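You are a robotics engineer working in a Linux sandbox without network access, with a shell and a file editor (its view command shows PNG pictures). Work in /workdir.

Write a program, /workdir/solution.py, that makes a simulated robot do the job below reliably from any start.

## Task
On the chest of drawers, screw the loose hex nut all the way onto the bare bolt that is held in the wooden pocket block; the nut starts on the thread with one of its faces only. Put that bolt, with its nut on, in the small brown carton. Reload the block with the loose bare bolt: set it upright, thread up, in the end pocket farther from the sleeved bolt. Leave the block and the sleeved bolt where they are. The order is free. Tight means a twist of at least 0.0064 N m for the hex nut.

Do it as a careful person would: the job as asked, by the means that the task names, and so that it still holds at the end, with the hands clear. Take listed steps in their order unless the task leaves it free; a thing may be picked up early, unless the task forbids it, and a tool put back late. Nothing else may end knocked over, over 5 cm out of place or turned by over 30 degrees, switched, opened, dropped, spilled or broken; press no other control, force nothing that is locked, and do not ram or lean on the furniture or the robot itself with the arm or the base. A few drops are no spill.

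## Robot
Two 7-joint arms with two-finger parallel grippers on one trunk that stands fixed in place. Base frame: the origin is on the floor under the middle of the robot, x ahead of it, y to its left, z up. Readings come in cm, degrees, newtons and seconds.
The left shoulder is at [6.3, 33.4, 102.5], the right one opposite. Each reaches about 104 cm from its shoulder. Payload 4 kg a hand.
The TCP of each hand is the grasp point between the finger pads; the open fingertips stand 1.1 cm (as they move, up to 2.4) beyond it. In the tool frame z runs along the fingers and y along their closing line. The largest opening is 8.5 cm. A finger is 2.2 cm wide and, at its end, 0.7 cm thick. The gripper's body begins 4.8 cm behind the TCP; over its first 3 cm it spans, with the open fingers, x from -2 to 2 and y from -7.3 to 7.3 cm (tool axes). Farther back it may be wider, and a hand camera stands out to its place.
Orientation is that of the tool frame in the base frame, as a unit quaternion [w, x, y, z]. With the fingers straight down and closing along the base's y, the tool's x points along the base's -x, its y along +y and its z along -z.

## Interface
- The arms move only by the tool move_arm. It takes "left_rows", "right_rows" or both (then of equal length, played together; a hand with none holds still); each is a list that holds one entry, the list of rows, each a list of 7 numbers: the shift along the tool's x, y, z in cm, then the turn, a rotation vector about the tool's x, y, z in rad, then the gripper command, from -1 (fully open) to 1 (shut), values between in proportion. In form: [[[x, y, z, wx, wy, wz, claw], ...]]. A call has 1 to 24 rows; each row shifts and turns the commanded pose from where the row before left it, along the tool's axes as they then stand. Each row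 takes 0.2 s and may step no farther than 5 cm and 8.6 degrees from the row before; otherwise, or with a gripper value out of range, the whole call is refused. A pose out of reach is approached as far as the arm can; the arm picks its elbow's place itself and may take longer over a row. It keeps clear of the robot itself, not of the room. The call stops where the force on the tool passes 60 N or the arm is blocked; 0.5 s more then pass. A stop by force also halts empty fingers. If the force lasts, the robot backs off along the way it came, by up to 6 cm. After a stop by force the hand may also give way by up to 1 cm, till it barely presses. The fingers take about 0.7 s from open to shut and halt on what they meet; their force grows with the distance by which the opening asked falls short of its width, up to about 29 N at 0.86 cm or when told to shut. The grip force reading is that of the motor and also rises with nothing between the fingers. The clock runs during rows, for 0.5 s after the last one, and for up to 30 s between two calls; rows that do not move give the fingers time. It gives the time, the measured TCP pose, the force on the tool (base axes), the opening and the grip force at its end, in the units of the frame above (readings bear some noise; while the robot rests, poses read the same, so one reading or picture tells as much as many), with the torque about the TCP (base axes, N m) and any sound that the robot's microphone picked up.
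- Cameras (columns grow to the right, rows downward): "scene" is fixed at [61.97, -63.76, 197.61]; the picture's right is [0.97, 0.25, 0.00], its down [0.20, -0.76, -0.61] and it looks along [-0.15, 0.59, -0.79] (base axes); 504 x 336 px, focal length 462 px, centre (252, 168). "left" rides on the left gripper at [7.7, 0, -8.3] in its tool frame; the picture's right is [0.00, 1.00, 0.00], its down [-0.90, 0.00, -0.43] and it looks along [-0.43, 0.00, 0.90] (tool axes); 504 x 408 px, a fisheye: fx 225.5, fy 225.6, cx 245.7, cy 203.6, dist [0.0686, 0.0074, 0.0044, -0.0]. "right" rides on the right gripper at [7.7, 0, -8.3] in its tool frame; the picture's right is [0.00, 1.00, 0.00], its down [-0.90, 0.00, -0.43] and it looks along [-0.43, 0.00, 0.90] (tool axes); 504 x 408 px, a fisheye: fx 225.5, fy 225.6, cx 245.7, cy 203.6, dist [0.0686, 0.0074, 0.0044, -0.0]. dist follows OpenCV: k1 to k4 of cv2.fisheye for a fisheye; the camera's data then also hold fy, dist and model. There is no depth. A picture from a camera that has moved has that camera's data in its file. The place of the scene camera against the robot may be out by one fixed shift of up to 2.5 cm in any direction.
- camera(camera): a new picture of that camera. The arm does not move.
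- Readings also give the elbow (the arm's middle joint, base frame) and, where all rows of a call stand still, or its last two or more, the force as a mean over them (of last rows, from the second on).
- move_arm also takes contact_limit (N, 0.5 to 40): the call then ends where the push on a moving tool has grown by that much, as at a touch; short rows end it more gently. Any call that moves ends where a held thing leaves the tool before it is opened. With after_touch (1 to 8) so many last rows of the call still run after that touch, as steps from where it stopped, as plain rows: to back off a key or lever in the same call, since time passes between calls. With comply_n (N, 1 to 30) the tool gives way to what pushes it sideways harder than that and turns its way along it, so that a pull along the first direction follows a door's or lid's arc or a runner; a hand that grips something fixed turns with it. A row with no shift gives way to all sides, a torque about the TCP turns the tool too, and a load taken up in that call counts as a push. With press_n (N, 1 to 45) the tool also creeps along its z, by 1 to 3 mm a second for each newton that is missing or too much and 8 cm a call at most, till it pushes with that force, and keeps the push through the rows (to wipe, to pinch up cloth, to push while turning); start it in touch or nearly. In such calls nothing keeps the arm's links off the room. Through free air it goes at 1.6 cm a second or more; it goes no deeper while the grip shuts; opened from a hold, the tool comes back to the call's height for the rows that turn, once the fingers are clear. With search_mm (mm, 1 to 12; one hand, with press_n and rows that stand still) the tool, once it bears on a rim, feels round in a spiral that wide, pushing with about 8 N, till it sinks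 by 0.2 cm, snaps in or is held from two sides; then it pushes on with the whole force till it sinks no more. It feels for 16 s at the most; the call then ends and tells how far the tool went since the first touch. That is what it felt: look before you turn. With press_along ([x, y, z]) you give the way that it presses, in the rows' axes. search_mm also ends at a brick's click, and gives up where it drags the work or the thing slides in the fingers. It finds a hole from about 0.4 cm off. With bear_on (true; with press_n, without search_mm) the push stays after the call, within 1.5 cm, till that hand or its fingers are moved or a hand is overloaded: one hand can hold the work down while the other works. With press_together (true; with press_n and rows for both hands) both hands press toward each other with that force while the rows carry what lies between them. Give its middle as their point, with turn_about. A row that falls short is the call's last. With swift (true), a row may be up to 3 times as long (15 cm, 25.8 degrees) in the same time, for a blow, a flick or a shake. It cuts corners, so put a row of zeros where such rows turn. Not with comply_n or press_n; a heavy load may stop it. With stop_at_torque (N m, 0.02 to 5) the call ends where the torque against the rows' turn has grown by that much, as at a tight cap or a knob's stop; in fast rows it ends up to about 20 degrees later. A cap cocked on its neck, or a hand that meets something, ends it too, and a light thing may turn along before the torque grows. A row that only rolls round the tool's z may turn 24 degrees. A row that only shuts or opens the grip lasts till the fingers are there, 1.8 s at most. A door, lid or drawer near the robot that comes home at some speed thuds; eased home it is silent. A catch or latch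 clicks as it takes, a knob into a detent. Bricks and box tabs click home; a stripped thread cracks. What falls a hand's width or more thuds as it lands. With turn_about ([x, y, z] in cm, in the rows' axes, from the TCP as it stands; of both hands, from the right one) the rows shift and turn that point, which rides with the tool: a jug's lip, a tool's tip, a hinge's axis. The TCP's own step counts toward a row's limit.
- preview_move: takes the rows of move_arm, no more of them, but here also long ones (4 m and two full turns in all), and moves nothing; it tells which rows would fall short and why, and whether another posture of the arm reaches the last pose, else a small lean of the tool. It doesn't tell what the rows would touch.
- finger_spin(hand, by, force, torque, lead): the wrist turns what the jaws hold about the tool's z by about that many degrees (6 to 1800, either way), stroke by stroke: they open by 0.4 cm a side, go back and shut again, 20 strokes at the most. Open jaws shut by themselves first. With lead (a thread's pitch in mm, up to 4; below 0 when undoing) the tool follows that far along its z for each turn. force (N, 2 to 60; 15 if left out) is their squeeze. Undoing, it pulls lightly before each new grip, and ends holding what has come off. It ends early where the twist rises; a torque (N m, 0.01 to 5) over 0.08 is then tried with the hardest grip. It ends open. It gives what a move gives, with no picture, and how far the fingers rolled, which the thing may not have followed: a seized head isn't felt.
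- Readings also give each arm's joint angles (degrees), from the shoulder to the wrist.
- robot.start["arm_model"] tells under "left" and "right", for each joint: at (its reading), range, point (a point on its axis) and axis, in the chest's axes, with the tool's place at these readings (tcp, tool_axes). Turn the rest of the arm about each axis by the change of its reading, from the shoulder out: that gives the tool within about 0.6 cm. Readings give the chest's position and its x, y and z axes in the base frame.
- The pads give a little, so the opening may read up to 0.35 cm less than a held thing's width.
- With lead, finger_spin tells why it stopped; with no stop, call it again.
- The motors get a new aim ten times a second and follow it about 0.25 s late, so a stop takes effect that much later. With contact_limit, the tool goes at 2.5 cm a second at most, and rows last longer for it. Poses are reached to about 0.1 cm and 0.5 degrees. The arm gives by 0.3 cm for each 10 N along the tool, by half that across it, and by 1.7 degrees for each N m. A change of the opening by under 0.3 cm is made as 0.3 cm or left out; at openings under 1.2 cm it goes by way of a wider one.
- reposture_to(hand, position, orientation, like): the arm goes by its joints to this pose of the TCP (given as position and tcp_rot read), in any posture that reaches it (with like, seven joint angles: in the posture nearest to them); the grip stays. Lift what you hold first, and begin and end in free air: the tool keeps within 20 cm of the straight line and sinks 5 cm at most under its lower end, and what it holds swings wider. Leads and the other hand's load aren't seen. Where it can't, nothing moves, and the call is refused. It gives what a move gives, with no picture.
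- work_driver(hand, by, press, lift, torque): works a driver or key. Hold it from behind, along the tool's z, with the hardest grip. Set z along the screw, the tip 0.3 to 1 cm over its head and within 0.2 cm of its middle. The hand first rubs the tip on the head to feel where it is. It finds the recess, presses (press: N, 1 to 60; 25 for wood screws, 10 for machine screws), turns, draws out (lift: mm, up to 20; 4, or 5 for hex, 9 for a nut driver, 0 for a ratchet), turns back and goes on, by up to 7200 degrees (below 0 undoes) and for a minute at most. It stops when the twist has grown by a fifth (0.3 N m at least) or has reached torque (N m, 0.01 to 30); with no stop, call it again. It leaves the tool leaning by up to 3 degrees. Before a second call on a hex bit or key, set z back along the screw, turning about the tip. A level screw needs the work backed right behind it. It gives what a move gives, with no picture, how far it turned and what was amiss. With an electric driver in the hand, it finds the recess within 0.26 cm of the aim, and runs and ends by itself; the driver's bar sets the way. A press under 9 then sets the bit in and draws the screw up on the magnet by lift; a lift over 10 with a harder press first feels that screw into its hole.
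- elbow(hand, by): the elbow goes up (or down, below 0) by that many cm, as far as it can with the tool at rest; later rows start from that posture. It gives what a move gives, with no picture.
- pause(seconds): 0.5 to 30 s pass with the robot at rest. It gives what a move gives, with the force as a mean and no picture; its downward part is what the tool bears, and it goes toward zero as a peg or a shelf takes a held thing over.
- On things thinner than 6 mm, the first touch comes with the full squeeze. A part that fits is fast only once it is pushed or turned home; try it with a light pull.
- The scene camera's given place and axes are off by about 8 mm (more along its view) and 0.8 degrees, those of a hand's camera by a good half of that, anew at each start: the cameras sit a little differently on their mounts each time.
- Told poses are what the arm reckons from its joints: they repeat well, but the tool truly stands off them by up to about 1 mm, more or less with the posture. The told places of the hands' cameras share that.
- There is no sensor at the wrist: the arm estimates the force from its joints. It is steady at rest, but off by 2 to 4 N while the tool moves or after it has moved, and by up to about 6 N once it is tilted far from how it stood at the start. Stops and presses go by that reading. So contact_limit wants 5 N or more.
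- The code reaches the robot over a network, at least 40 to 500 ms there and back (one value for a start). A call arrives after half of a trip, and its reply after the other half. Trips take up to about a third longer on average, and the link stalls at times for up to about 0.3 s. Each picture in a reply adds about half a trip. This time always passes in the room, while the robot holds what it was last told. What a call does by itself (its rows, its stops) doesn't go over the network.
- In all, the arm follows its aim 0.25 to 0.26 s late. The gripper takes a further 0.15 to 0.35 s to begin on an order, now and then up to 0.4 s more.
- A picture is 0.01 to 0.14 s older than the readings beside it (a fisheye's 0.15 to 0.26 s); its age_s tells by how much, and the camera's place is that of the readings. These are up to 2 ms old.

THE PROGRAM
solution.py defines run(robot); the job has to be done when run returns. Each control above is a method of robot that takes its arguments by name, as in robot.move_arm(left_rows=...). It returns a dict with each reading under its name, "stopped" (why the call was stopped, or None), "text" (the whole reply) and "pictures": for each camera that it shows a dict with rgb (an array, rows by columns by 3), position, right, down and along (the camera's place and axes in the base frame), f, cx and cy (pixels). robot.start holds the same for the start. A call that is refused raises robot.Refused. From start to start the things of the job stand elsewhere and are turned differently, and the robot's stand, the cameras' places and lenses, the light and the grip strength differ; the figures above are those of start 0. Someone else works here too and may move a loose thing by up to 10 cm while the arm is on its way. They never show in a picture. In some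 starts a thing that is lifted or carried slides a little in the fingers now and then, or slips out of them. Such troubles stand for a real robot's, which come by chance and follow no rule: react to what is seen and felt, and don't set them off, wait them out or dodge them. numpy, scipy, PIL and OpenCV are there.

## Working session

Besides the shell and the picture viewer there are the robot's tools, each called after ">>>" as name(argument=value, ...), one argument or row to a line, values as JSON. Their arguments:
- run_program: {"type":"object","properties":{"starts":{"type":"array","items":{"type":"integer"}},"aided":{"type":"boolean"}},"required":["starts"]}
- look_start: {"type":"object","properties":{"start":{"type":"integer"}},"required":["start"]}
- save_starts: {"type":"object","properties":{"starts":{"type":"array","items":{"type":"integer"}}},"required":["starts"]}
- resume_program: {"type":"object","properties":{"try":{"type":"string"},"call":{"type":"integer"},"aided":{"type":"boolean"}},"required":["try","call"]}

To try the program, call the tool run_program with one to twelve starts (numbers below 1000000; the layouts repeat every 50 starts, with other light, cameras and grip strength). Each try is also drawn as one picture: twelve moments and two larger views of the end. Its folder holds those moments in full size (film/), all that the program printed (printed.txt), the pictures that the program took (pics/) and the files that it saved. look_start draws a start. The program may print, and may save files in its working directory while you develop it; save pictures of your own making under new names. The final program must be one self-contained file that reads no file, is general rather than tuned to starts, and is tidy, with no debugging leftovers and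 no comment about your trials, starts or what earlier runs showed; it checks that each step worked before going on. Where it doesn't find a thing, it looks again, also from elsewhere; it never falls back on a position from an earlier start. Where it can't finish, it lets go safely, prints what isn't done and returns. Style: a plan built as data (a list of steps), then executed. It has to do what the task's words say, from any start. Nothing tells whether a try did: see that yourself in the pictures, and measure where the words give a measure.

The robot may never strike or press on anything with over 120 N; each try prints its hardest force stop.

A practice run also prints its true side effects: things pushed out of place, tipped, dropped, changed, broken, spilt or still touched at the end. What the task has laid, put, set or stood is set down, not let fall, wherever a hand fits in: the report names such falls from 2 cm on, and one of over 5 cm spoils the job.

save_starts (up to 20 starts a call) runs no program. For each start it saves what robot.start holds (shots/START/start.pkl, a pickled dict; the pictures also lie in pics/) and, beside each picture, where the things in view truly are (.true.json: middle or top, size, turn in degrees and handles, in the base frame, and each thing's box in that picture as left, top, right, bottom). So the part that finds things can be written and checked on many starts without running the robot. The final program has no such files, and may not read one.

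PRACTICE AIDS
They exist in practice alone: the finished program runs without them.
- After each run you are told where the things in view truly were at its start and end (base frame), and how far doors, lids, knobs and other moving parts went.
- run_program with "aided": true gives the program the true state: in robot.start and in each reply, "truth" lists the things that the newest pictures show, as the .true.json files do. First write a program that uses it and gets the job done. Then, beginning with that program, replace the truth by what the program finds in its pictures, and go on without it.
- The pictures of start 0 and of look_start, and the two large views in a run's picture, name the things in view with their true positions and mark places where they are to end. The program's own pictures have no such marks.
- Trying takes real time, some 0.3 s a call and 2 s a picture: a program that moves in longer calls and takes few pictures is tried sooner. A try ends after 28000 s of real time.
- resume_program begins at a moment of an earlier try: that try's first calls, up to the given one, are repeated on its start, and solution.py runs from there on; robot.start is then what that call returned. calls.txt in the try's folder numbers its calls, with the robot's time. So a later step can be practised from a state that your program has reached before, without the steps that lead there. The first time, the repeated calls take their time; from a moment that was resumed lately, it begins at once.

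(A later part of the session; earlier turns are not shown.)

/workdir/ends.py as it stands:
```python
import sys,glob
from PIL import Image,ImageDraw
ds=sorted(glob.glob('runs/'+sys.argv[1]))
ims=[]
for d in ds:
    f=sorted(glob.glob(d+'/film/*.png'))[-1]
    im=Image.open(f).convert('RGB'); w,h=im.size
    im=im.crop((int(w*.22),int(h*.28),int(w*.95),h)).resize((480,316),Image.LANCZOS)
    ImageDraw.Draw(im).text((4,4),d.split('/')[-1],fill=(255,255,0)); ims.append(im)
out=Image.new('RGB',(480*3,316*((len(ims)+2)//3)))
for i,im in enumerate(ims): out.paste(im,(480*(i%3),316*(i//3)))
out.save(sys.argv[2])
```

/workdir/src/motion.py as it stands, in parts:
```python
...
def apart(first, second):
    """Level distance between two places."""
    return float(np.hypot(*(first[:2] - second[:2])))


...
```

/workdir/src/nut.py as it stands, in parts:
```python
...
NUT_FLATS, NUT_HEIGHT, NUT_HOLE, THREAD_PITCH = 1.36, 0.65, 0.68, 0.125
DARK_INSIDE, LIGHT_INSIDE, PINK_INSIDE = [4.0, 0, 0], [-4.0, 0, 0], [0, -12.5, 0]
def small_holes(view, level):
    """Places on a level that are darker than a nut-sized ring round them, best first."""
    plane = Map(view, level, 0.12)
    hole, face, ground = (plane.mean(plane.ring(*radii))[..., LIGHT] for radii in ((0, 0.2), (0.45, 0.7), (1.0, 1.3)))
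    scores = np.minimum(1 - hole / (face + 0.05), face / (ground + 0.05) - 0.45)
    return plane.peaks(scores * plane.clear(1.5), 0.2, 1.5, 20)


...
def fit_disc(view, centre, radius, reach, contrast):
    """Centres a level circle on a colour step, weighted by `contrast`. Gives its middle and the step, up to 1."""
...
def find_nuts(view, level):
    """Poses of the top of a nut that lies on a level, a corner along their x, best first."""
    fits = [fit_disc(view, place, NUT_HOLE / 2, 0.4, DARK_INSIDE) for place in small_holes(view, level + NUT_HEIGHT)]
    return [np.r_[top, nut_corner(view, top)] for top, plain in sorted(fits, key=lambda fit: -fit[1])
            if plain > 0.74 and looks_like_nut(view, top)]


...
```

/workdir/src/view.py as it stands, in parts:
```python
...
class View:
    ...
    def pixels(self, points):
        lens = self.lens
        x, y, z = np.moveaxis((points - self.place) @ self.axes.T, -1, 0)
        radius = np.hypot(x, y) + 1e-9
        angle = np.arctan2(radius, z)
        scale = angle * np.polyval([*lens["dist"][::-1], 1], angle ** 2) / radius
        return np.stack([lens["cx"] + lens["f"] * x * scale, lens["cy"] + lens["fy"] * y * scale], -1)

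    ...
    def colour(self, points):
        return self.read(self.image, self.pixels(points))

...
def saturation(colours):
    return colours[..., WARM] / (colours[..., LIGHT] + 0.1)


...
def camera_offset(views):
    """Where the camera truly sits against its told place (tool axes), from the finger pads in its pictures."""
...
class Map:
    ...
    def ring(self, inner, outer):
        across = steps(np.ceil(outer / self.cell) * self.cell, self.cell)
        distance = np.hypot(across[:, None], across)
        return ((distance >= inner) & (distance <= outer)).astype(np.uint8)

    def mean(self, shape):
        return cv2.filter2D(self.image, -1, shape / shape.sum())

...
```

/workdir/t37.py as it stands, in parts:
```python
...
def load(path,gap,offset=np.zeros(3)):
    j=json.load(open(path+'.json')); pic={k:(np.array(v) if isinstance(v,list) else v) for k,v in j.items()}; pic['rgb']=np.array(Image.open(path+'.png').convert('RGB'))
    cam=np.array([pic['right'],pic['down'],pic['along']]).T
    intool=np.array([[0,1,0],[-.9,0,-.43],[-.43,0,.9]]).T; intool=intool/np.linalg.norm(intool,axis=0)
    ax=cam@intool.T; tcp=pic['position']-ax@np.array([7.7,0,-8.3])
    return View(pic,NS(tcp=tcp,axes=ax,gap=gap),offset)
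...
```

>>> run_program(
  starts=[807,809,833,835,836,838,839,840,841,842,843,844],
)

```text
start 807: the program ran to its end; ended at 499 s after 205 calls; force stops 0; side effects: none; picture: runs/037_start807/film.png
truly, at the start (base frame, cm): cone bolt middle [68.2, -7.4, 99.4], turned 135.0 degrees; small carton middle [70.1, 23.3, 97.5], turned 98.0 degrees; cone bolt middle [62.5, -16.5, 95.5], turned -45.0 degrees; first pocket of the block top [68.2, -7.4, 96.2], turned 135.0 degrees; flat washer middle [57.6, 3.2, 102.1], turned -165.0 degrees; expansion sleeve middle [57.6, 3.2, 99.5], turned -165.0 degrees; pocket block middle [59.4, 1.4, 96.2], turned 135.0 degrees
truly, at the end (base frame, cm): cone bolt middle [70.4, 23.4, 96.0], turned -90.0 degrees; small carton middle [70.1, 23.3, 97.5], turned 98.0 degrees; cone bolt middle [68.6, -7.5, 99.4], turned 91.0 degrees; first pocket of the block top [68.5, -7.6, 96.2], turned 135.0 degrees; flat washer middle [57.9, 3.0, 102.0], turned -165.0 degrees; expansion sleeve middle [57.9, 3.0, 99.5], turned -165.0 degrees; sleeved and washered bolt middle [57.9, 3.0, 99.4], turned -165.0 degrees; hex nut middle [67.4, 23.0, 96.1], turned -83.0 degrees; pocket block middle [59.7, 1.2, 96.2], turned 135.0 degrees
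truly, parts that move: top chest drawer slides from 0 (shut) to 343 (open) mm: 0 at the start, 0 to 0 on the way, 0 at the end; desk fan speed dial turns from 0 (shut) to 120 (open) degrees: 0 at the start, 0 to 0 on the way, 0 at the end; desk fan vanes turns from 0 (shut) to 180 (open) degrees: 0 at the start, 0 to 0 on the way, 0 at the end; second chest drawer slides from 0 (shut) to 343 (open) mm: 0 at the start, 0 to 0 on the way, 0 at the end
The job is done.

start 809: the program ran to its end; ended at 486 s after 207 calls; force stops 0; side effects: none; picture: runs/037_start809/film.png
truly, at the start (base frame, cm): cone bolt middle [71.8, -11.0, 99.4], turned 135.0 degrees; small carton middle [67.7, 19.0, 97.5], turned 167.0 degrees; cone bolt middle [66.0, -20.1, 95.5], turned -45.0 degrees; first pocket of the block top [71.8, -11.0, 96.2], turned 135.0 degrees; flat washer middle [61.2, -0.4, 102.1], turned -165.0 degrees; expansion sleeve middle [61.2, -0.4, 99.5], turned -165.0 degrees; pocket block middle [62.9, -2.1, 96.2], turned 135.0 degrees
truly, at the end (base frame, cm): cone bolt middle [68.2, 19.7, 96.0], turned -106.0 degrees; small carton middle [67.7, 18.9, 97.5], turned 167.0 degrees; cone bolt middle [71.9, -11.0, 99.4], turned 90.0 degrees; first pocket of the block top [71.9, -11.0, 96.2], turned 135.0 degrees; hex nut middle [65.3, 20.5, 96.1], turned -103.0 degrees; flat washer middle [61.3, -0.4, 102.0], turned -165.0 degrees; expansion sleeve middle [61.3, -0.4, 99.5], turned -165.0 degrees; sleeved and washered bolt middle [61.3, -0.4, 99.4], turned -165.0 degrees
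truly, parts that move: top chest drawer slides from 0 (shut) to 343 (open) mm: 0 at the start, 0 to 0 on the way, 0 at the end; desk fan speed dial turns from 0 (shut) to 120 (open) degrees: 0 at the start, 0 to 0 on the way, 0 at the end; desk fan vanes turns from 0 (shut) to 180 (open) degrees: 0 at the start, 0 to 0 on the way, 0 at the end; second chest drawer slides from 0 (shut) to 343 (open) mm: 0 at the start, 0 to 0 on the way, 0 at the end
The job is done.

start 833: the program ran to its end; ended at 465 s after 204 calls; force stops 0; side effects: none; picture: runs/037_start833/film.png
truly, at the start (base frame, cm): cone bolt middle [64.7, -10.9, 99.4], turned 135.0 degrees; small carton middle [66.4, 20.4, 97.5], turned 5.0 degrees; cone bolt middle [59.0, -20.1, 95.5], turned -45.0 degrees; first pocket of the block top [64.7, -10.9, 96.2], turned 135.0 degrees; flat washer middle [54.1, -0.3, 102.1], turned -165.0 degrees; expansion sleeve middle [54.1, -0.3, 99.5], turned -165.0 degrees; pocket block middle [55.9, -2.1, 96.2], turned 135.0 degrees; hex nut middle [66.5, 1.4, 95.3], turned 45.0 degrees
truly, at the end (base frame, cm): cone bolt middle [66.7, 19.9, 96.0], turned 98.0 degrees; small carton middle [66.4, 20.4, 97.5], turned 5.0 degrees; cone bolt middle [64.9, -10.9, 99.4], turned 93.0 degrees; first pocket of the block top [64.8, -10.9, 96.2], turned 135.0 degrees; hex nut middle [63.7, 19.5, 96.1], turned -85.0 degrees; flat washer middle [54.2, -0.3, 102.0], turned -165.0 degrees; expansion sleeve middle [54.2, -0.3, 99.5], turned -165.0 degrees; sleeved and washered bolt middle [54.2, -0.3, 99.4], turned -165.0 degrees; pocket block middle [55.9, -2.1, 96.2], turned 135.0 degrees
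truly, parts that move: top chest drawer slides from 0 (shut) to 343 (open) mm: 0 at the start, 0 to 0 on the way, 0 at the end; desk fan speed dial turns from 0 (shut) to 120 (open) degrees: 0 at the start, 0 to 0 on the way, 0 at the end; desk fan vanes turns from 0 (shut) to 180 (open) degrees: 0 at the start, 0 to 0 on the way, 0 at the end; second chest drawer slides from 0 (shut) to 343 (open) mm: 0 at the start, 0 to 0 on the way, 0 at the end
The job is done.

start 835: the program ran to its end; ended at 506 s after 206 calls; force stops 0; side effects: none; picture: runs/037_start835/film.png
truly, at the start (base frame, cm): cone bolt middle [61.2, -7.4, 99.4], turned 135.0 degrees; small carton middle [53.7, 23.3, 97.5], turned -82.0 degrees; cone bolt middle [55.4, -16.5, 95.5], turned -45.0 degrees; first pocket of the block top [61.2, -7.4, 96.2], turned 135.0 degrees; flat washer middle [50.6, 3.2, 102.1], turned -165.0 degrees; expansion sleeve middle [50.6, 3.2, 99.5], turned -165.0 degrees; pocket block middle [52.3, 1.4, 96.2], turned 135.0 degrees; hex nut middle [62.9, 5.0, 95.3], turned 45.0 degrees
truly, at the end (base frame, cm): cone bolt middle [54.0, 23.3, 96.0], turned -91.0 degrees; small carton middle [53.7, 23.3, 97.5], turned -82.0 degrees; cone bolt middle [61.2, -7.0, 99.4], turned 90.0 degrees; first pocket of the block top [61.2, -7.1, 96.2], turned 135.0 degrees; hex nut middle [51.0, 22.8, 96.1], turned -80.0 degrees; flat washer middle [50.5, 3.4, 102.0], turned -165.0 degrees; expansion sleeve middle [50.5, 3.4, 99.5], turned -165.0 degrees; sleeved and washered bolt middle [50.5, 3.4, 99.4], turned -165.0 degrees; pocket block middle [52.3, 1.7, 96.2], turned 135.0 degrees
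truly, parts that move: desk fan vanes turns from 0 (shut) to 180 (open) degrees: 0 at the start, 0 to 0 on the way, 0 at the end; desk fan speed dial turns from 0 (shut) to 120 (open) degrees: 0 at the start, 0 to 0 on the way, 0 at the end; top chest drawer slides from 0 (shut) to 343 (open) mm: 0 at the start, 0 to 0 on the way, 0 at the end; second chest drawer slides from 0 (shut) to 343 (open) mm: 0 at the start, 0 to 0 on the way, 0 at the end
The job is done.

start 836: the program ran to its end; ended at 493 s after 217 calls; force stops 0; side effects: none; picture: runs/037_start836/film.png
truly, at the start (base frame, cm): cone bolt middle [68.2, -14.5, 99.4], turned 135.0 degrees; small carton middle [55.9, 16.1, 97.5], turned -113.0 degrees; cone bolt middle [62.5, -23.6, 95.5], turned -45.0 degrees; first pocket of the block top [68.2, -14.5, 96.2], turned 135.0 degrees; flat washer middle [57.6, -3.9, 102.1], turned -165.0 degrees; expansion sleeve middle [57.6, -3.9, 99.5], turned -165.0 degrees; pocket block middle [59.4, -5.7, 96.2], turned 135.0 degrees; hex nut middle [70.0, -2.1, 95.3], turned 45.0 degrees
truly, at the end (base frame, cm): cone bolt middle [56.0, 16.1, 96.0], turned -117.0 degrees; small carton middle [55.9, 16.1, 97.5], turned -113.0 degrees; cone bolt middle [68.6, -14.7, 99.4], turned 90.0 degrees; first pocket of the block top [68.6, -14.6, 96.2], turned 135.0 degrees; hex nut middle [53.2, 17.3, 96.1], turned -112.0 degrees; flat washer middle [57.9, -4.1, 102.0], turned -165.0 degrees; expansion sleeve middle [57.9, -4.1, 99.5], turned -165.0 degrees; sleeved and washered bolt middle [57.9, -4.1, 99.4], turned -165.0 degrees; pocket block middle [59.7, -5.8, 96.2], turned 135.0 degrees
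truly, parts that move: top chest drawer slides from 0 (shut) to 343 (open) mm: 0 at the start, 0 to 0 on the way, 0 at the end; desk fan speed dial turns from 0 (shut) to 120 (open) degrees: 0 at the start, 0 to 0 on the way, 0 at the end; desk fan vanes turns from 0 (shut) to 180 (open) degrees: 0 at the start, 0 to 0 on the way, 0 at the end; second chest drawer slides from 0 (shut) to 343 (open) mm: 0 at the start, 0 to 0 on the way, 0 at the end
Could not pick up the nut: the nut is no longer where it was.
The job is done.

start 838: the program ran to its end; ended at 450 s after 207 calls; force stops 0; side effects: none; picture: runs/037_start838/film.png
truly, at the start (base frame, cm): cone bolt middle [68.2, -7.4, 99.4], turned 135.0 degrees; small carton middle [58.1, 27.7, 97.5], turned 102.0 degrees; cone bolt middle [62.5, -16.5, 95.5], turned -45.0 degrees; first pocket of the block top [68.2, -7.4, 96.2], turned 135.0 degrees; flat washer middle [57.6, 3.2, 102.1], turned -165.0 degrees; expansion sleeve middle [57.6, 3.2, 99.5], turned -165.0 degrees; pocket block middle [59.4, 1.4, 96.2], turned 135.0 degrees; hex nut middle [70.0, 5.0, 95.3], turned 45.0 degrees
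truly, at the end (base frame, cm): cone bolt middle [58.5, 27.0, 96.0], turned 106.0 degrees; small carton middle [58.1, 27.7, 97.5], turned 102.0 degrees; cone bolt middle [68.3, -7.6, 99.4], turned 90.0 degrees; first pocket of the block top [68.3, -7.5, 96.2], turned 135.0 degrees; hex nut middle [55.6, 26.2, 96.1], turned -76.0 degrees; flat washer middle [57.7, 3.1, 102.0], turned -165.0 degrees; expansion sleeve middle [57.7, 3.1, 99.5], turned -165.0 degrees; sleeved and washered bolt middle [57.7, 3.1, 99.4], turned -165.0 degrees; pocket block middle [59.5, 1.3, 96.2], turned 135.0 degrees
truly, parts that move: top chest drawer slides from 0 (shut) to 343 (open) mm: 0 at the start, 0 to 0 on the way, 0 at the end; desk fan speed dial turns from 0 (shut) to 120 (open) degrees: 0 at the start, 0 to 0 on the way, 0 at the end; desk fan vanes turns from 0 (shut) to 180 (open) degrees: 0 at the start, 0 to 0 on the way, 0 at the end; second chest drawer slides from 0 (shut) to 343 (open) mm: 0 at the start, 0 to 0 on the way, 0 at the end
The job is done.

start 839: the program ran to its end; ended at 494 s after 207 calls; force stops 0; side effects: none; picture: runs/037_start839/film.png
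truly, at the start (base frame, cm): cone bolt middle [64.7, -10.9, 99.4], turned 135.0 degrees; small carton middle [55.8, 18.2, 97.5], turned 123.0 degrees; cone bolt middle [59.0, -20.1, 95.5], turned -45.0 degrees; first pocket of the block top [64.7, -10.9, 96.2], turned 135.0 degrees; flat washer middle [54.1, -0.3, 102.1], turned -165.0 degrees; expansion sleeve middle [54.1, -0.3, 99.5], turned -165.0 degrees; pocket block middle [55.9, -2.1, 96.2], turned 135.0 degrees; hex nut middle [66.5, 1.4, 95.3], turned 45.0 degrees
truly, at the end (base frame, cm): cone bolt middle [56.1, 18.2, 96.0], turned -59.0 degrees; small carton middle [55.8, 18.2, 97.5], turned 123.0 degrees; cone bolt middle [64.9, -11.0, 99.4], turned 91.0 degrees; first pocket of the block top [64.9, -10.9, 96.2], turned 135.0 degrees; hex nut middle [53.7, 16.3, 96.1], turned -53.0 degrees; flat washer middle [54.2, -0.3, 102.0], turned -165.0 degrees; expansion sleeve middle [54.2, -0.3, 99.5], turned -165.0 degrees; sleeved and washered bolt middle [54.2, -0.4, 99.4], turned -165.0 degrees; pocket block middle [56.0, -2.1, 96.2], turned 135.0 degrees
truly, parts that move: top chest drawer slides from 0 (shut) to 343 (open) mm: 0 at the start, 0 to 0 on the way, 0 at the end; desk fan speed dial turns from 0 (shut) to 120 (open) degrees: 0 at the start, 0 to 0 on the way, 0 at the end; desk fan vanes turns from 0 (shut) to 180 (open) degrees: 0 at the start, 0 to 0 on the way, 0 at the end; second chest drawer slides from 0 (shut) to 343 (open) mm: 0 at the start, 0 to 0 on the way, 0 at the end
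The job is done.

start 840: the program ran to its end; ended at 449 s after 199 calls; force stops 0; side effects: none; picture: runs/037_start840/film.png
truly, at the start (base frame, cm): cone bolt middle [64.7, -10.9, 99.4], turned 135.0 degrees; small carton middle [68.4, 19.0, 97.5], turned -149.0 degrees; cone bolt middle [59.0, -20.1, 95.5], turned -45.0 degrees; first pocket of the block top [64.7, -10.9, 96.2], turned 135.0 degrees; flat washer middle [54.1, -0.3, 102.1], turned -165.0 degrees; expansion sleeve middle [54.1, -0.3, 99.5], turned -165.0 degrees; pocket block middle [55.9, -2.1, 96.2], turned 135.0 degrees; hex nut middle [66.5, 1.4, 95.3], turned 45.0 degrees
truly, at the end (base frame, cm): cone bolt middle [69.0, 18.3, 96.0], turned 126.0 degrees; small carton middle [68.4, 19.0, 97.5], turned -149.0 degrees; cone bolt middle [64.8, -10.9, 99.4], turned 90.0 degrees; first pocket of the block top [64.8, -10.9, 96.2], turned 135.0 degrees; flat washer middle [54.1, -0.3, 102.0], turned -165.0 degrees; expansion sleeve middle [54.1, -0.3, 99.5], turned -165.0 degrees; sleeved and washered bolt middle [54.1, -0.3, 99.4], turned -165.0 degrees; hex nut middle [66.5, 16.6, 96.1], turned -57.0 degrees; pocket block middle [55.9, -2.1, 96.2], turned 135.0 degrees
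truly, parts that move: top chest drawer slides from 0 (shut) to 343 (open) mm: 0 at the start, 0 to 0 on the way, 0 at the end; desk fan speed dial turns from 0 (shut) to 120 (open) degrees: 0 at the start, 0 to 0 on the way, 0 at the end; desk fan vanes turns from 0 (shut) to 180 (open) degrees: 0 at the start, 0 to 0 on the way, 0 at the end; second chest drawer slides from 0 (shut) to 343 (open) mm: 0 at the start, 0 to 0 on the way, 0 at the end
The job is done.

start 841: the program ran to its end; ended at 436 s after 196 calls; force stops 0; side effects: none; picture: runs/037_start841/film.png
truly, at the start (base frame, cm): cone bolt middle [64.7, -3.9, 99.4], turned 135.0 degrees; small carton middle [70.0, 23.6, 97.5], turned -113.0 degrees; cone bolt middle [59.0, -13.0, 95.5], turned -45.0 degrees; first pocket of the block top [64.7, -3.9, 96.2], turned 135.0 degrees; flat washer middle [54.1, 6.7, 102.1], turned -165.0 degrees; expansion sleeve middle [54.1, 6.7, 99.5], turned -165.0 degrees; pocket block middle [55.9, 4.9, 96.2], turned 135.0 degrees; hex nut middle [66.5, 8.5, 95.3], turned 45.0 degrees
truly, at the end (base frame, cm): cone bolt middle [70.1, 23.4, 96.0], turned -132.0 degrees; small carton middle [70.0, 23.6, 97.5], turned -113.0 degrees; cone bolt middle [65.0, -4.0, 99.4], turned 91.0 degrees; first pocket of the block top [64.9, -4.1, 96.2], turned 135.0 degrees; flat washer middle [54.3, 6.5, 102.0], turned -165.0 degrees; expansion sleeve middle [54.3, 6.5, 99.5], turned -165.0 degrees; sleeved and washered bolt middle [54.3, 6.5, 99.4], turned -165.0 degrees; pocket block middle [56.1, 4.7, 96.2], turned 135.0 degrees; hex nut middle [67.3, 24.5, 96.1], turned -112.0 degrees
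truly, parts that move: top chest drawer slides from 0 (shut) to 343 (open) mm: 0 at the start, 0 to 0 on the way, 0 at the end; desk fan speed dial turns from 0 (shut) to 120 (open) degrees: 0 at the start, 0 to 0 on the way, 0 at the end; desk fan vanes turns from 0 (shut) to 180 (open) degrees: 0 at the start, 0 to 0 on the way, 0 at the end; second chest drawer slides from 0 (shut) to 343 (open) mm: 0 at the start, 0 to 0 on the way, 0 at the end
The job is done.

start 842: the program ran to its end; ended at 498 s after 213 calls; force stops 0; side effects: none; picture: runs/037_start842/film.png
truly, at the start (base frame, cm): cone bolt middle [68.2, -7.4, 99.4], turned 135.0 degrees; small carton middle [75.6, 20.7, 97.5], turned -139.0 degrees; cone bolt middle [62.5, -16.5, 95.5], turned -45.0 degrees; first pocket of the block top [68.2, -7.4, 96.2], turned 135.0 degrees; flat washer middle [57.6, 3.2, 102.1], turned -165.0 degrees; expansion sleeve middle [57.6, 3.2, 99.5], turned -165.0 degrees; pocket block middle [59.4, 1.4, 96.2], turned 135.0 degrees
truly, at the end (base frame, cm): cone bolt middle [75.7, 20.6, 96.0], turned -54.0 degrees; small carton middle [75.6, 20.7, 97.5], turned -139.0 degrees; cone bolt middle [68.4, -7.3, 99.4], turned 90.0 degrees; first pocket of the block top [68.4, -7.4, 96.2], turned 135.0 degrees; flat washer middle [57.8, 3.2, 102.0], turned -165.0 degrees; expansion sleeve middle [57.8, 3.2, 99.5], turned -165.0 degrees; sleeved and washered bolt middle [57.8, 3.2, 99.4], turned -165.0 degrees; pocket block middle [59.5, 1.4, 96.2], turned 135.0 degrees; hex nut middle [73.5, 18.5, 96.1], turned -46.0 degrees
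truly, parts that move: top chest drawer slides from 0 (shut) to 343 (open) mm: 0 at the start, 0 to 0 on the way, 0 at the end; desk fan speed dial turns from 0 (shut) to 120 (open) degrees: 0 at the start, 0 to 0 on the way, 0 at the end; desk fan vanes turns from 0 (shut) to 180 (open) degrees: 0 at the start, 0 to 0 on the way, 0 at the end; second chest drawer slides from 0 (shut) to 343 (open) mm: 0 at the start, 0 to 0 on the way, 0 at the end
The job is done.

start 843: the program ran to its end; ended at 490 s after 203 calls; force stops 0; side effects: none; picture: runs/037_start843/film.png
truly, at the start (base frame, cm): cone bolt middle [64.7, -10.9, 99.4], turned 135.0 degrees; small carton middle [52.4, 22.8, 97.5], turned 124.0 degrees; cone bolt middle [59.0, -20.1, 95.5], turned -45.0 degrees; first pocket of the block top [64.7, -10.9, 96.2], turned 135.0 degrees; expansion sleeve middle [54.1, -0.3, 99.5], turned -165.0 degrees; pocket block middle [55.9, -2.1, 96.2], turned 135.0 degrees; hex nut middle [66.5, 1.4, 95.3], turned 45.0 degrees
truly, at the end (base frame, cm): cone bolt middle [52.8, 22.4, 96.0], turned 128.0 degrees; small carton middle [52.4, 22.9, 97.5], turned 124.0 degrees; cone bolt middle [64.9, -10.9, 99.4], turned 90.0 degrees; first pocket of the block top [65.0, -10.8, 96.2], turned 136.0 degrees; hex nut middle [50.4, 20.6, 96.1], turned -55.0 degrees; flat washer middle [54.2, -0.3, 102.0], turned -165.0 degrees; expansion sleeve middle [54.2, -0.3, 99.5], turned -165.0 degrees; sleeved and washered bolt middle [54.2, -0.3, 99.4], turned -164.0 degrees; pocket block middle [56.0, -2.0, 96.2], turned 136.0 degrees
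truly, parts that move: top chest drawer slides from 0 (shut) to 343 (open) mm: 0 at the start, 0 to 0 on the way, 0 at the end; desk fan speed dial turns from 0 (shut) to 120 (open) degrees: 0 at the start, 0 to 0 on the way, 0 at the end; desk fan vanes turns from 0 (shut) to 180 (open) degrees: 0 at the start, 0 to 0 on the way, 0 at the end; second chest drawer slides from 0 (shut) to 343 (open) mm: 0 at the start, 0 to 0 on the way, 0 at the end
The job is done.

start 844: the program ran to its end; ended at 448 s after 201 calls; force stops 0; side effects: none; picture: runs/037_start844/film.png
truly, at the start (base frame, cm): cone bolt middle [64.7, -10.9, 99.4], turned 135.0 degrees; small carton middle [56.6, 18.7, 97.5], turned 157.0 degrees; cone bolt middle [59.0, -20.1, 95.5], turned -45.0 degrees; first pocket of the block top [64.7, -10.9, 96.2], turned 135.0 degrees; flat washer middle [54.1, -0.3, 102.1], turned -165.0 degrees; expansion sleeve middle [54.1, -0.3, 99.5], turned -165.0 degrees; pocket block middle [55.9, -2.1, 96.2], turned 135.0 degrees; hex nut middle [66.5, 1.4, 95.3], turned 45.0 degrees
truly, at the end (base frame, cm): cone bolt middle [57.0, 18.5, 96.0], turned -28.0 degrees; small carton middle [56.6, 18.7, 97.5], turned 157.0 degrees; cone bolt middle [64.9, -11.1, 99.4], turned 91.0 degrees; first pocket of the block top [64.9, -11.1, 96.2], turned 135.0 degrees; hex nut middle [55.9, 15.7, 96.1], turned -21.0 degrees; flat washer middle [54.3, -0.5, 102.0], turned -165.0 degrees; expansion sleeve middle [54.3, -0.5, 99.5], turned -165.0 degrees; sleeved and washered bolt middle [54.3, -0.5, 99.4], turned -165.0 degrees; pocket block middle [56.1, -2.3, 96.2], turned 135.0 degrees
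truly, parts that move: top chest drawer slides from 0 (shut) to 343 (open) mm: 0 at the start, 0 to 0 on the way, 0 at the end; desk fan speed dial turns from 0 (shut) to 120 (open) degrees: 0 at the start, 0 to 0 on the way, 0 at the end; desk fan vanes turns from 0 (shut) to 180 (open) degrees: 0 at the start, 0 to 0 on the way, 0 at the end; second chest drawer slides from 0 (shut) to 343 (open) mm: 0 at the start, 0 to 0 on the way, 0 at the end
The job is done.
```

```bash
cd /workdir && python ends.py '037_*' ends037.png && python - <<'E'
from t37 import *
from PIL import ImageDraw
L=sorted(x[:-4] for x in glob.glob('runs/037_start836/pics/*_right.png'))[1:]
off=camera_offset([load(L[1],8.5),load(L[2],2.55)])
out=Image.new('RGB',(1260,680))
for i,p in enumerate(L[4:10]):
    v=load(p,2.55,off); fs=find_nuts(v,95.0)
    t=np.array([70.0,-2.1,95.65]); f=fit_disc(v,t,NUT_HOLE/2,.6,DARK_INSIDE)
    face,ground,around=(v.colour(f[0]+ring(r,32)) for r in (.55,1.05,1.5))
    print(p[-9:],np.round(v.tcp,1),[np.round(x,1).tolist() for x in fs],'true: plain %.2f light %.2f pink %.3f sat %.3f'%(f[1],np.percentile(face[:,0],10)/np.median(ground[:,0]),face[:,1].mean(),np.percentile(saturation(around),3)), 'peak',[round(apart(h,t),1) for h in small_holes(v,95.65)][:4])
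    im=Image.open(p+'.png').convert('RGB'); d=ImageDraw.Draw(im)
    for x in fs:
        u,w=v.pixels(x[None,:3])[0]; d.ellipse([u-14,w-14,u+14,w+14],outline=(0,0,255))
    d.text((4,4),p[-9:],fill=(255,255,0)); out.paste(im.resize((420,340)),(420*(i%3),340*(i//3)))
out.save('v836.png')
E
```

```text
015_right [ 54.7  -6.7 108.4] [[69.8, -2.2, 95.6, 26.1]] true: plain 0.87 light 0.78 pink -0.013 sat -0.030 peak [13.9, 0.2, 30.1, 30.4]
018_right [ 62.7  -5.6 108.9] [] true: plain 0.96 light 0.84 pink -0.000 sat -0.024 peak [0.2, 29.6, 24.2, 13.6]
020_right [ 55.1  -6.7 108.9] [[69.7, -2.2, 95.6, -28.9]] true: plain 0.93 light 0.85 pink -0.006 sat -0.028 peak [0.3, 13.8, 30.4, 26.7]
023_right [ 52.9 -24.2 108.9] [[62.3, -23.8, 95.6, -1.8]] true: plain 0.56 light 0.91 pink -0.018 sat -0.012 peak [25.5, 13.0, 23.1, 35.2]
025_right [ 59.9 -23.8 100.7] [] true: plain 0.74 light 0.95 pink -0.015 sat -0.027 peak [13.7, 10.0, 12.2, 9.5]
032_right [ 33. -32. 118.] [] true: plain 0.35 light 0.80 pink -0.021 sat 0.009 peak [62.9, 36.9, 32.3, 62.5]
```

View /workdir/v836.png

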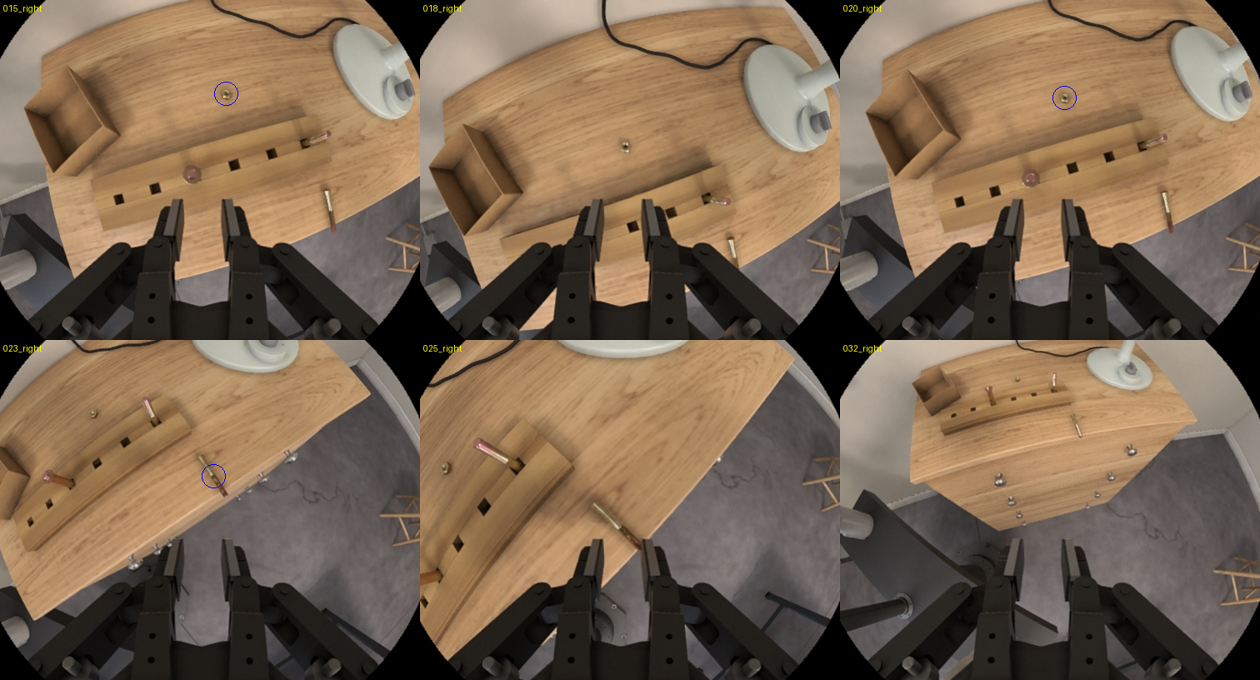

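View /workdir/ends037.png

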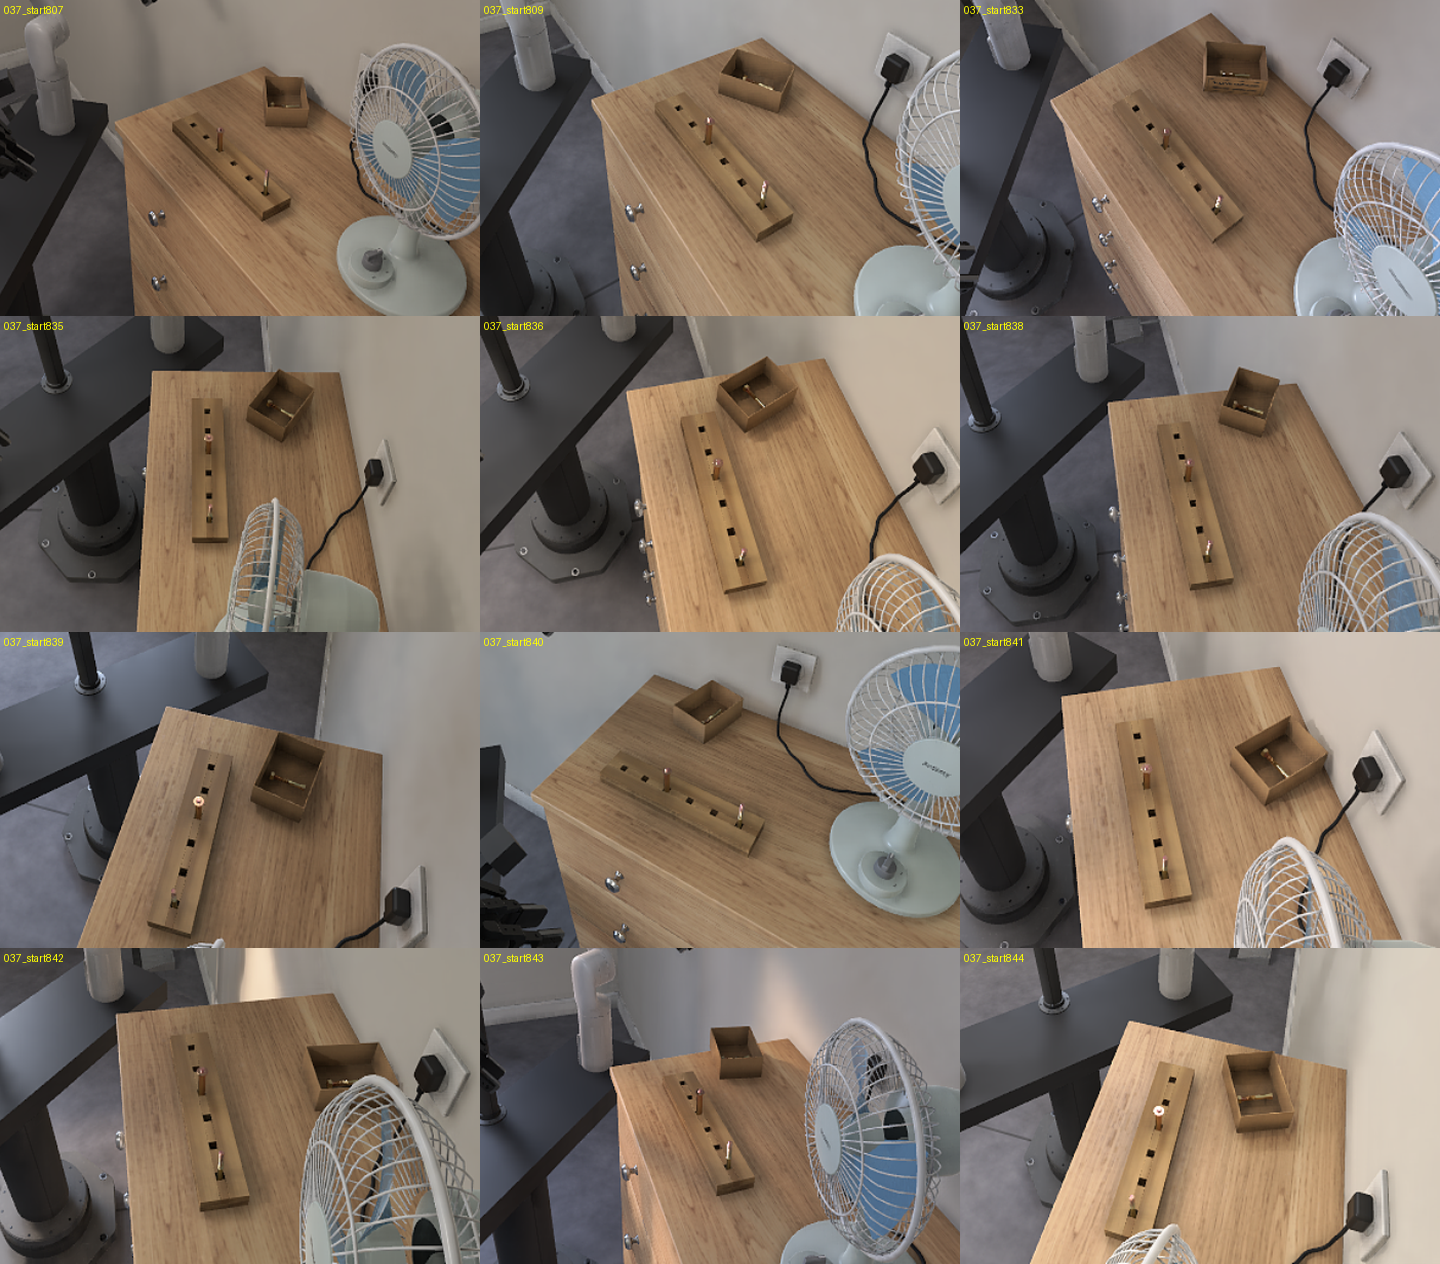

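```bash
cd /workdir && cmp solution.py keep/solution_037.py && echo same && wc -l solution.py && cat src/nut.py 2>/dev/null || ls src
```

```text
same
1331 solution.py
from src.block import *

NUT_FLATS, NUT_HEIGHT, NUT_HOLE, THREAD_PITCH = 1.36, 0.65, 0.68, 0.125
DARK_INSIDE, LIGHT_INSIDE, PINK_INSIDE = [4.0, 0, 0], [-4.0, 0, 0], [0, -12.5, 0]


def small_holes(view, level):
    """Places on a level that are darker than a nut-sized ring round them, best first."""
    plane = Map(view, level, 0.12)
    hole, face, ground = (plane.mean(plane.ring(*radii))[..., LIGHT] for radii in ((0, 0.2), (0.45, 0.7), (1.0, 1.3)))
    scores = np.minimum(1 - hole / (face + 0.05), face / (ground + 0.05) - 0.45)
    return plane.peaks(scores * plane.clear(1.5), 0.2, 1.5, 20)


def looks_like_nut(view, top):
    """Whether the ring round a hole is greenish and light all the way, with no more metal beside it."""
    face, ground, around = (view.colour(top + ring(radius, 32)) for radius in (0.55, 1.05, 1.5))
    return (np.percentile(face[:, LIGHT], 10) > 0.6 * np.median(ground[:, LIGHT]) and face[:, PINK].mean() < -0.005
            and np.percentile(saturation(around), 3) > -0.095)


def fit_disc(view, centre, radius, reach, contrast):
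    """Centres a level circle on a colour step, weighted by `contrast`. Gives its middle and the step, up to 1."""
    rim = ring(radius)

    def score(places):
        poses = np.c_[places, np.tile([centre[2], 0], (len(places), 1))]
        return np.tanh(outline_step(view, poses, rim, rim / radius, 1.5) @ contrast).mean(-1)

    place, step = search(score, centre[:2], [reach, reach], [0.1, 0.1])
    return np.r_[place, centre[2]], step


def unlikeness(colours, ground):
    return np.linalg.norm((colours - ground) * [0.5, 15, 3], axis=-1)


def nut_corner(view, top):
    """The heading of one of the nut's corners, from the sixfold ripple in the colours round it."""
    rim = ring(0.76, 72)
    ripple = unlikeness(view.colour(top + rim), np.median(view.colour(top + ring(1.05, 72)), axis=0))
    return np.degrees(np.angle(np.fft.ifft(ripple)[6])) / 6


def find_nuts(view, level):
    """Poses of the top of a nut that lies on a level, a corner along their x, best first."""
    fits = [fit_disc(view, place, NUT_HOLE / 2, 0.4, DARK_INSIDE) for place in small_holes(view, level + NUT_HEIGHT)]
    return [np.r_[top, nut_corner(view, top)] for top, plain in sorted(fits, key=lambda fit: -fit[1])
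            if plain > 0.74 and looks_like_nut(view, top)]


def uncovered(view, nut, heading):
    """The area of thread that shows beyond a held nut, and of wood that shows through its hole."""
    square = grid(steps(0.8, 0.05), steps(0.8, 0.05), [0])
    beyond = view.colour(nut + toward(heading) - 0.8 * UP + square)
    hole = view.colour(nut + square[np.linalg.norm(square, axis=1) < NUT_HOLE / 2])
    return (np.sum(beyond[:, PINK] > 0.06) + np.sum((hole[:, LIGHT] > 0.6) & (hole[:, WARM] > -0.03))) * 0.05 ** 2
```

```bash
cd /workdir && ls && cat t40.py && cat t37.py
```

```text
__pycache__
aid1.py
aid2.py
aid3.py
build.py
cam.py
dev.py
ends.py
ends030.png
ends037.png
inj.py
keep
lay.py
lib.py
lib2.py
mk.py
nutc.pkl
offs.pkl
pics
probe.py
recs.py
runs
sh.py
shots
show1.py
solution.py
src
start0
summ.py
summ2.py
t1.py
t10.py
t11.py
t12.py
t13.py
t14.py
t15.py
t16.py
t17.py
t18.py
t19.py
t2.py
t20.py
t21.py
t22.py
t23.py
t24.py
t25.py
t26.py
t27.py
t28.py
t29.py
t3.py
t30.py
t31.py
t32.py
t33.py
t34.py
t35.py
t36.py
t37.py
t38.py
t39.py
t4.py
t40.py
t5.py
t6.py
t7.py
t8.py
t9.py
t_ik.py
tail.py
tail_i.py
tail_r.py
tile.py
trueoff.pkl
v
v657.png
v657b.png
v659.png
v836.png
from t37 import *
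from multiprocessing import Pool
cv2.setNumThreads(1)
def views(r):
    v=View(r['pic'],NS(tcp=r['tcp'],axes=r['axes'],gap=r['gap']),r['offset'])
    import copy
    rgb=cv2.GaussianBlur(r['pic']['rgb'].astype(np.float32),(0,0),.6); w=(rgb[...,0]-rgb[...,2])/(rgb.sum(-1)+150); wood=np.median(rgb[w>=.6*np.percentile(w,93)],axis=0)
    out=[]
    for mode in (0,1):
        s=rgb/wood
        if mode: s=np.where(rgb[...,:1]>250,np.minimum(s,s[...,:1]),s)
        red,green,blue=cv2.split(s); u=copy.copy(v); u.image=cv2.merge([(red+green+blue)/3,(red+blue)/2-green,red-blue]); out.append(u)
    return out,(rgb[...,0]>250).mean(),wood
def one(f):
    r=pickle.load(open(f,'rb')); tag=r['tag']; vs,clip,wood=views(r); b=r['block']; res=[]
    if clip<0.0002: return None
    for v in vs:
        if tag.startswith('pick_loose') or tag.startswith('pick_nut'):
            nut=tag.startswith('pick_nut'); true=b[:2]+([10.6,3.55] if nut else [3.1,-17.95])
            fs=find_nuts(v,95.0) if nut else find_lying_bolts(v,95.0,BARE_END)
            res.append(''.join('T' if apart(p,true)<1 else 'f' for p in fs))
        elif tag.startswith('survey'): res.append(read_block(v) is not None)
        elif tag.startswith('measure_block'): res.append(find_block(v) is not None)
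        elif 'aim_nut' in tag:
            top=placed(b,POCKET_PLACES)[0,0]+BOLT_RISE*UP; a=fit_disc(v,r['tcp']+r['axes']@NUT_HOLD,NUT_HOLE/2,.8,LIGHT_INSIDE); e=fit_disc(v,top-.4*UP,SHANK_RADIUS,1.,PINK_INSIDE)
            res.append(np.r_[a[0][:2],a[1],e[0][:2],e[1]])
        elif 'caught' in tag: res.append(np.array([uncovered(v,r['tcp']+r['axes']@NUT_HOLD,heading_of(r['axes'][:,2]))]))
        elif 'carton' in tag or 'lay_bolt' in tag: res.append(len(find_cartons(v,95.))>0)
        elif 'check' in tag: res.append(np.array([fit_disc(v,placed(b,POCKET_PLACES)[0,0]+(BOLT_RISE-.4)*UP,SHANK_RADIUS,1.,PINK_INSIDE)[1]]))
        elif 'aim_foot' in tag: res.append(fit_foot(v,np.r_[(r['tcp']+r['axes']@FOOT_HOLD)[:2],b[2]])[:2])
        else: return None
    same=np.abs(res[0]-res[1]).max()<0.04 if isinstance(res[0],np.ndarray) else res[0]==res[1]
    return f[5:],clip,same,res
if __name__=='__main__':
    r=pickle.load(open(glob.glob('runs/035_start657/rec_017*')[0],'rb')); print('edge pixels',r['pic']['rgb'][200,230:240:3].tolist())
    fs=sorted(glob.glob('runs/02[279]_*/rec_*.pkl')+glob.glob('runs/035_start65*/rec_*.pkl')+glob.glob('runs/036_start65*/rec_01*.pkl'))
    R=[x for x in Pool(4).map(one,fs,8) if x]; print(len(fs),'pictures',len(R),'with clipping')
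    np.set_printoptions(precision=2,suppress=True)
    for f,c,s,res in R:
        if not s: print(f,round(c,3),res)
import sys,json,glob,pickle,numpy as np
from types import SimpleNamespace as NS
from PIL import Image
from src.job import *
def load(path,gap,offset=np.zeros(3)):
    j=json.load(open(path+'.json')); pic={k:(np.array(v) if isinstance(v,list) else v) for k,v in j.items()}; pic['rgb']=np.array(Image.open(path+'.png').convert('RGB'))
    cam=np.array([pic['right'],pic['down'],pic['along']]).T
    intool=np.array([[0,1,0],[-.9,0,-.43],[-.43,0,.9]]).T; intool=intool/np.linalg.norm(intool,axis=0)
    ax=cam@intool.T; tcp=pic['position']-ax@np.array([7.7,0,-8.3])
    return View(pic,NS(tcp=tcp,axes=ax,gap=gap),offset)
if __name__=='__main__':
    d='runs/031_start650/pics/'
    off=camera_offset([load(d+'170_left',8.5),load(d+'172_left',2.55)]); print(off)
    for n,g in (('174',2.55),('184',.76),('185',.76),('189',.76),('191',.76),('199',.76)):
        v=load(d+n+'_left',g,off)
        plane = Map(v, 95 + CARTON_SIZE[2], 0.4, 40.0)
        patch = plane.mean(plane.ring(0, 4.0))
        lik = np.minimum(saturation(patch) / 0.06, (0.9 - patch[..., LIGHT]) / 0.15) * plane.clear(2.0)
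        print(n,[(np.round(p[:2],1).tolist(),np.round(fit_carton(v,p)[0],1).tolist(),round(fit_carton(v,p)[1],2)) for p in plane.peaks(lik,0.3,6.0,3)])
```

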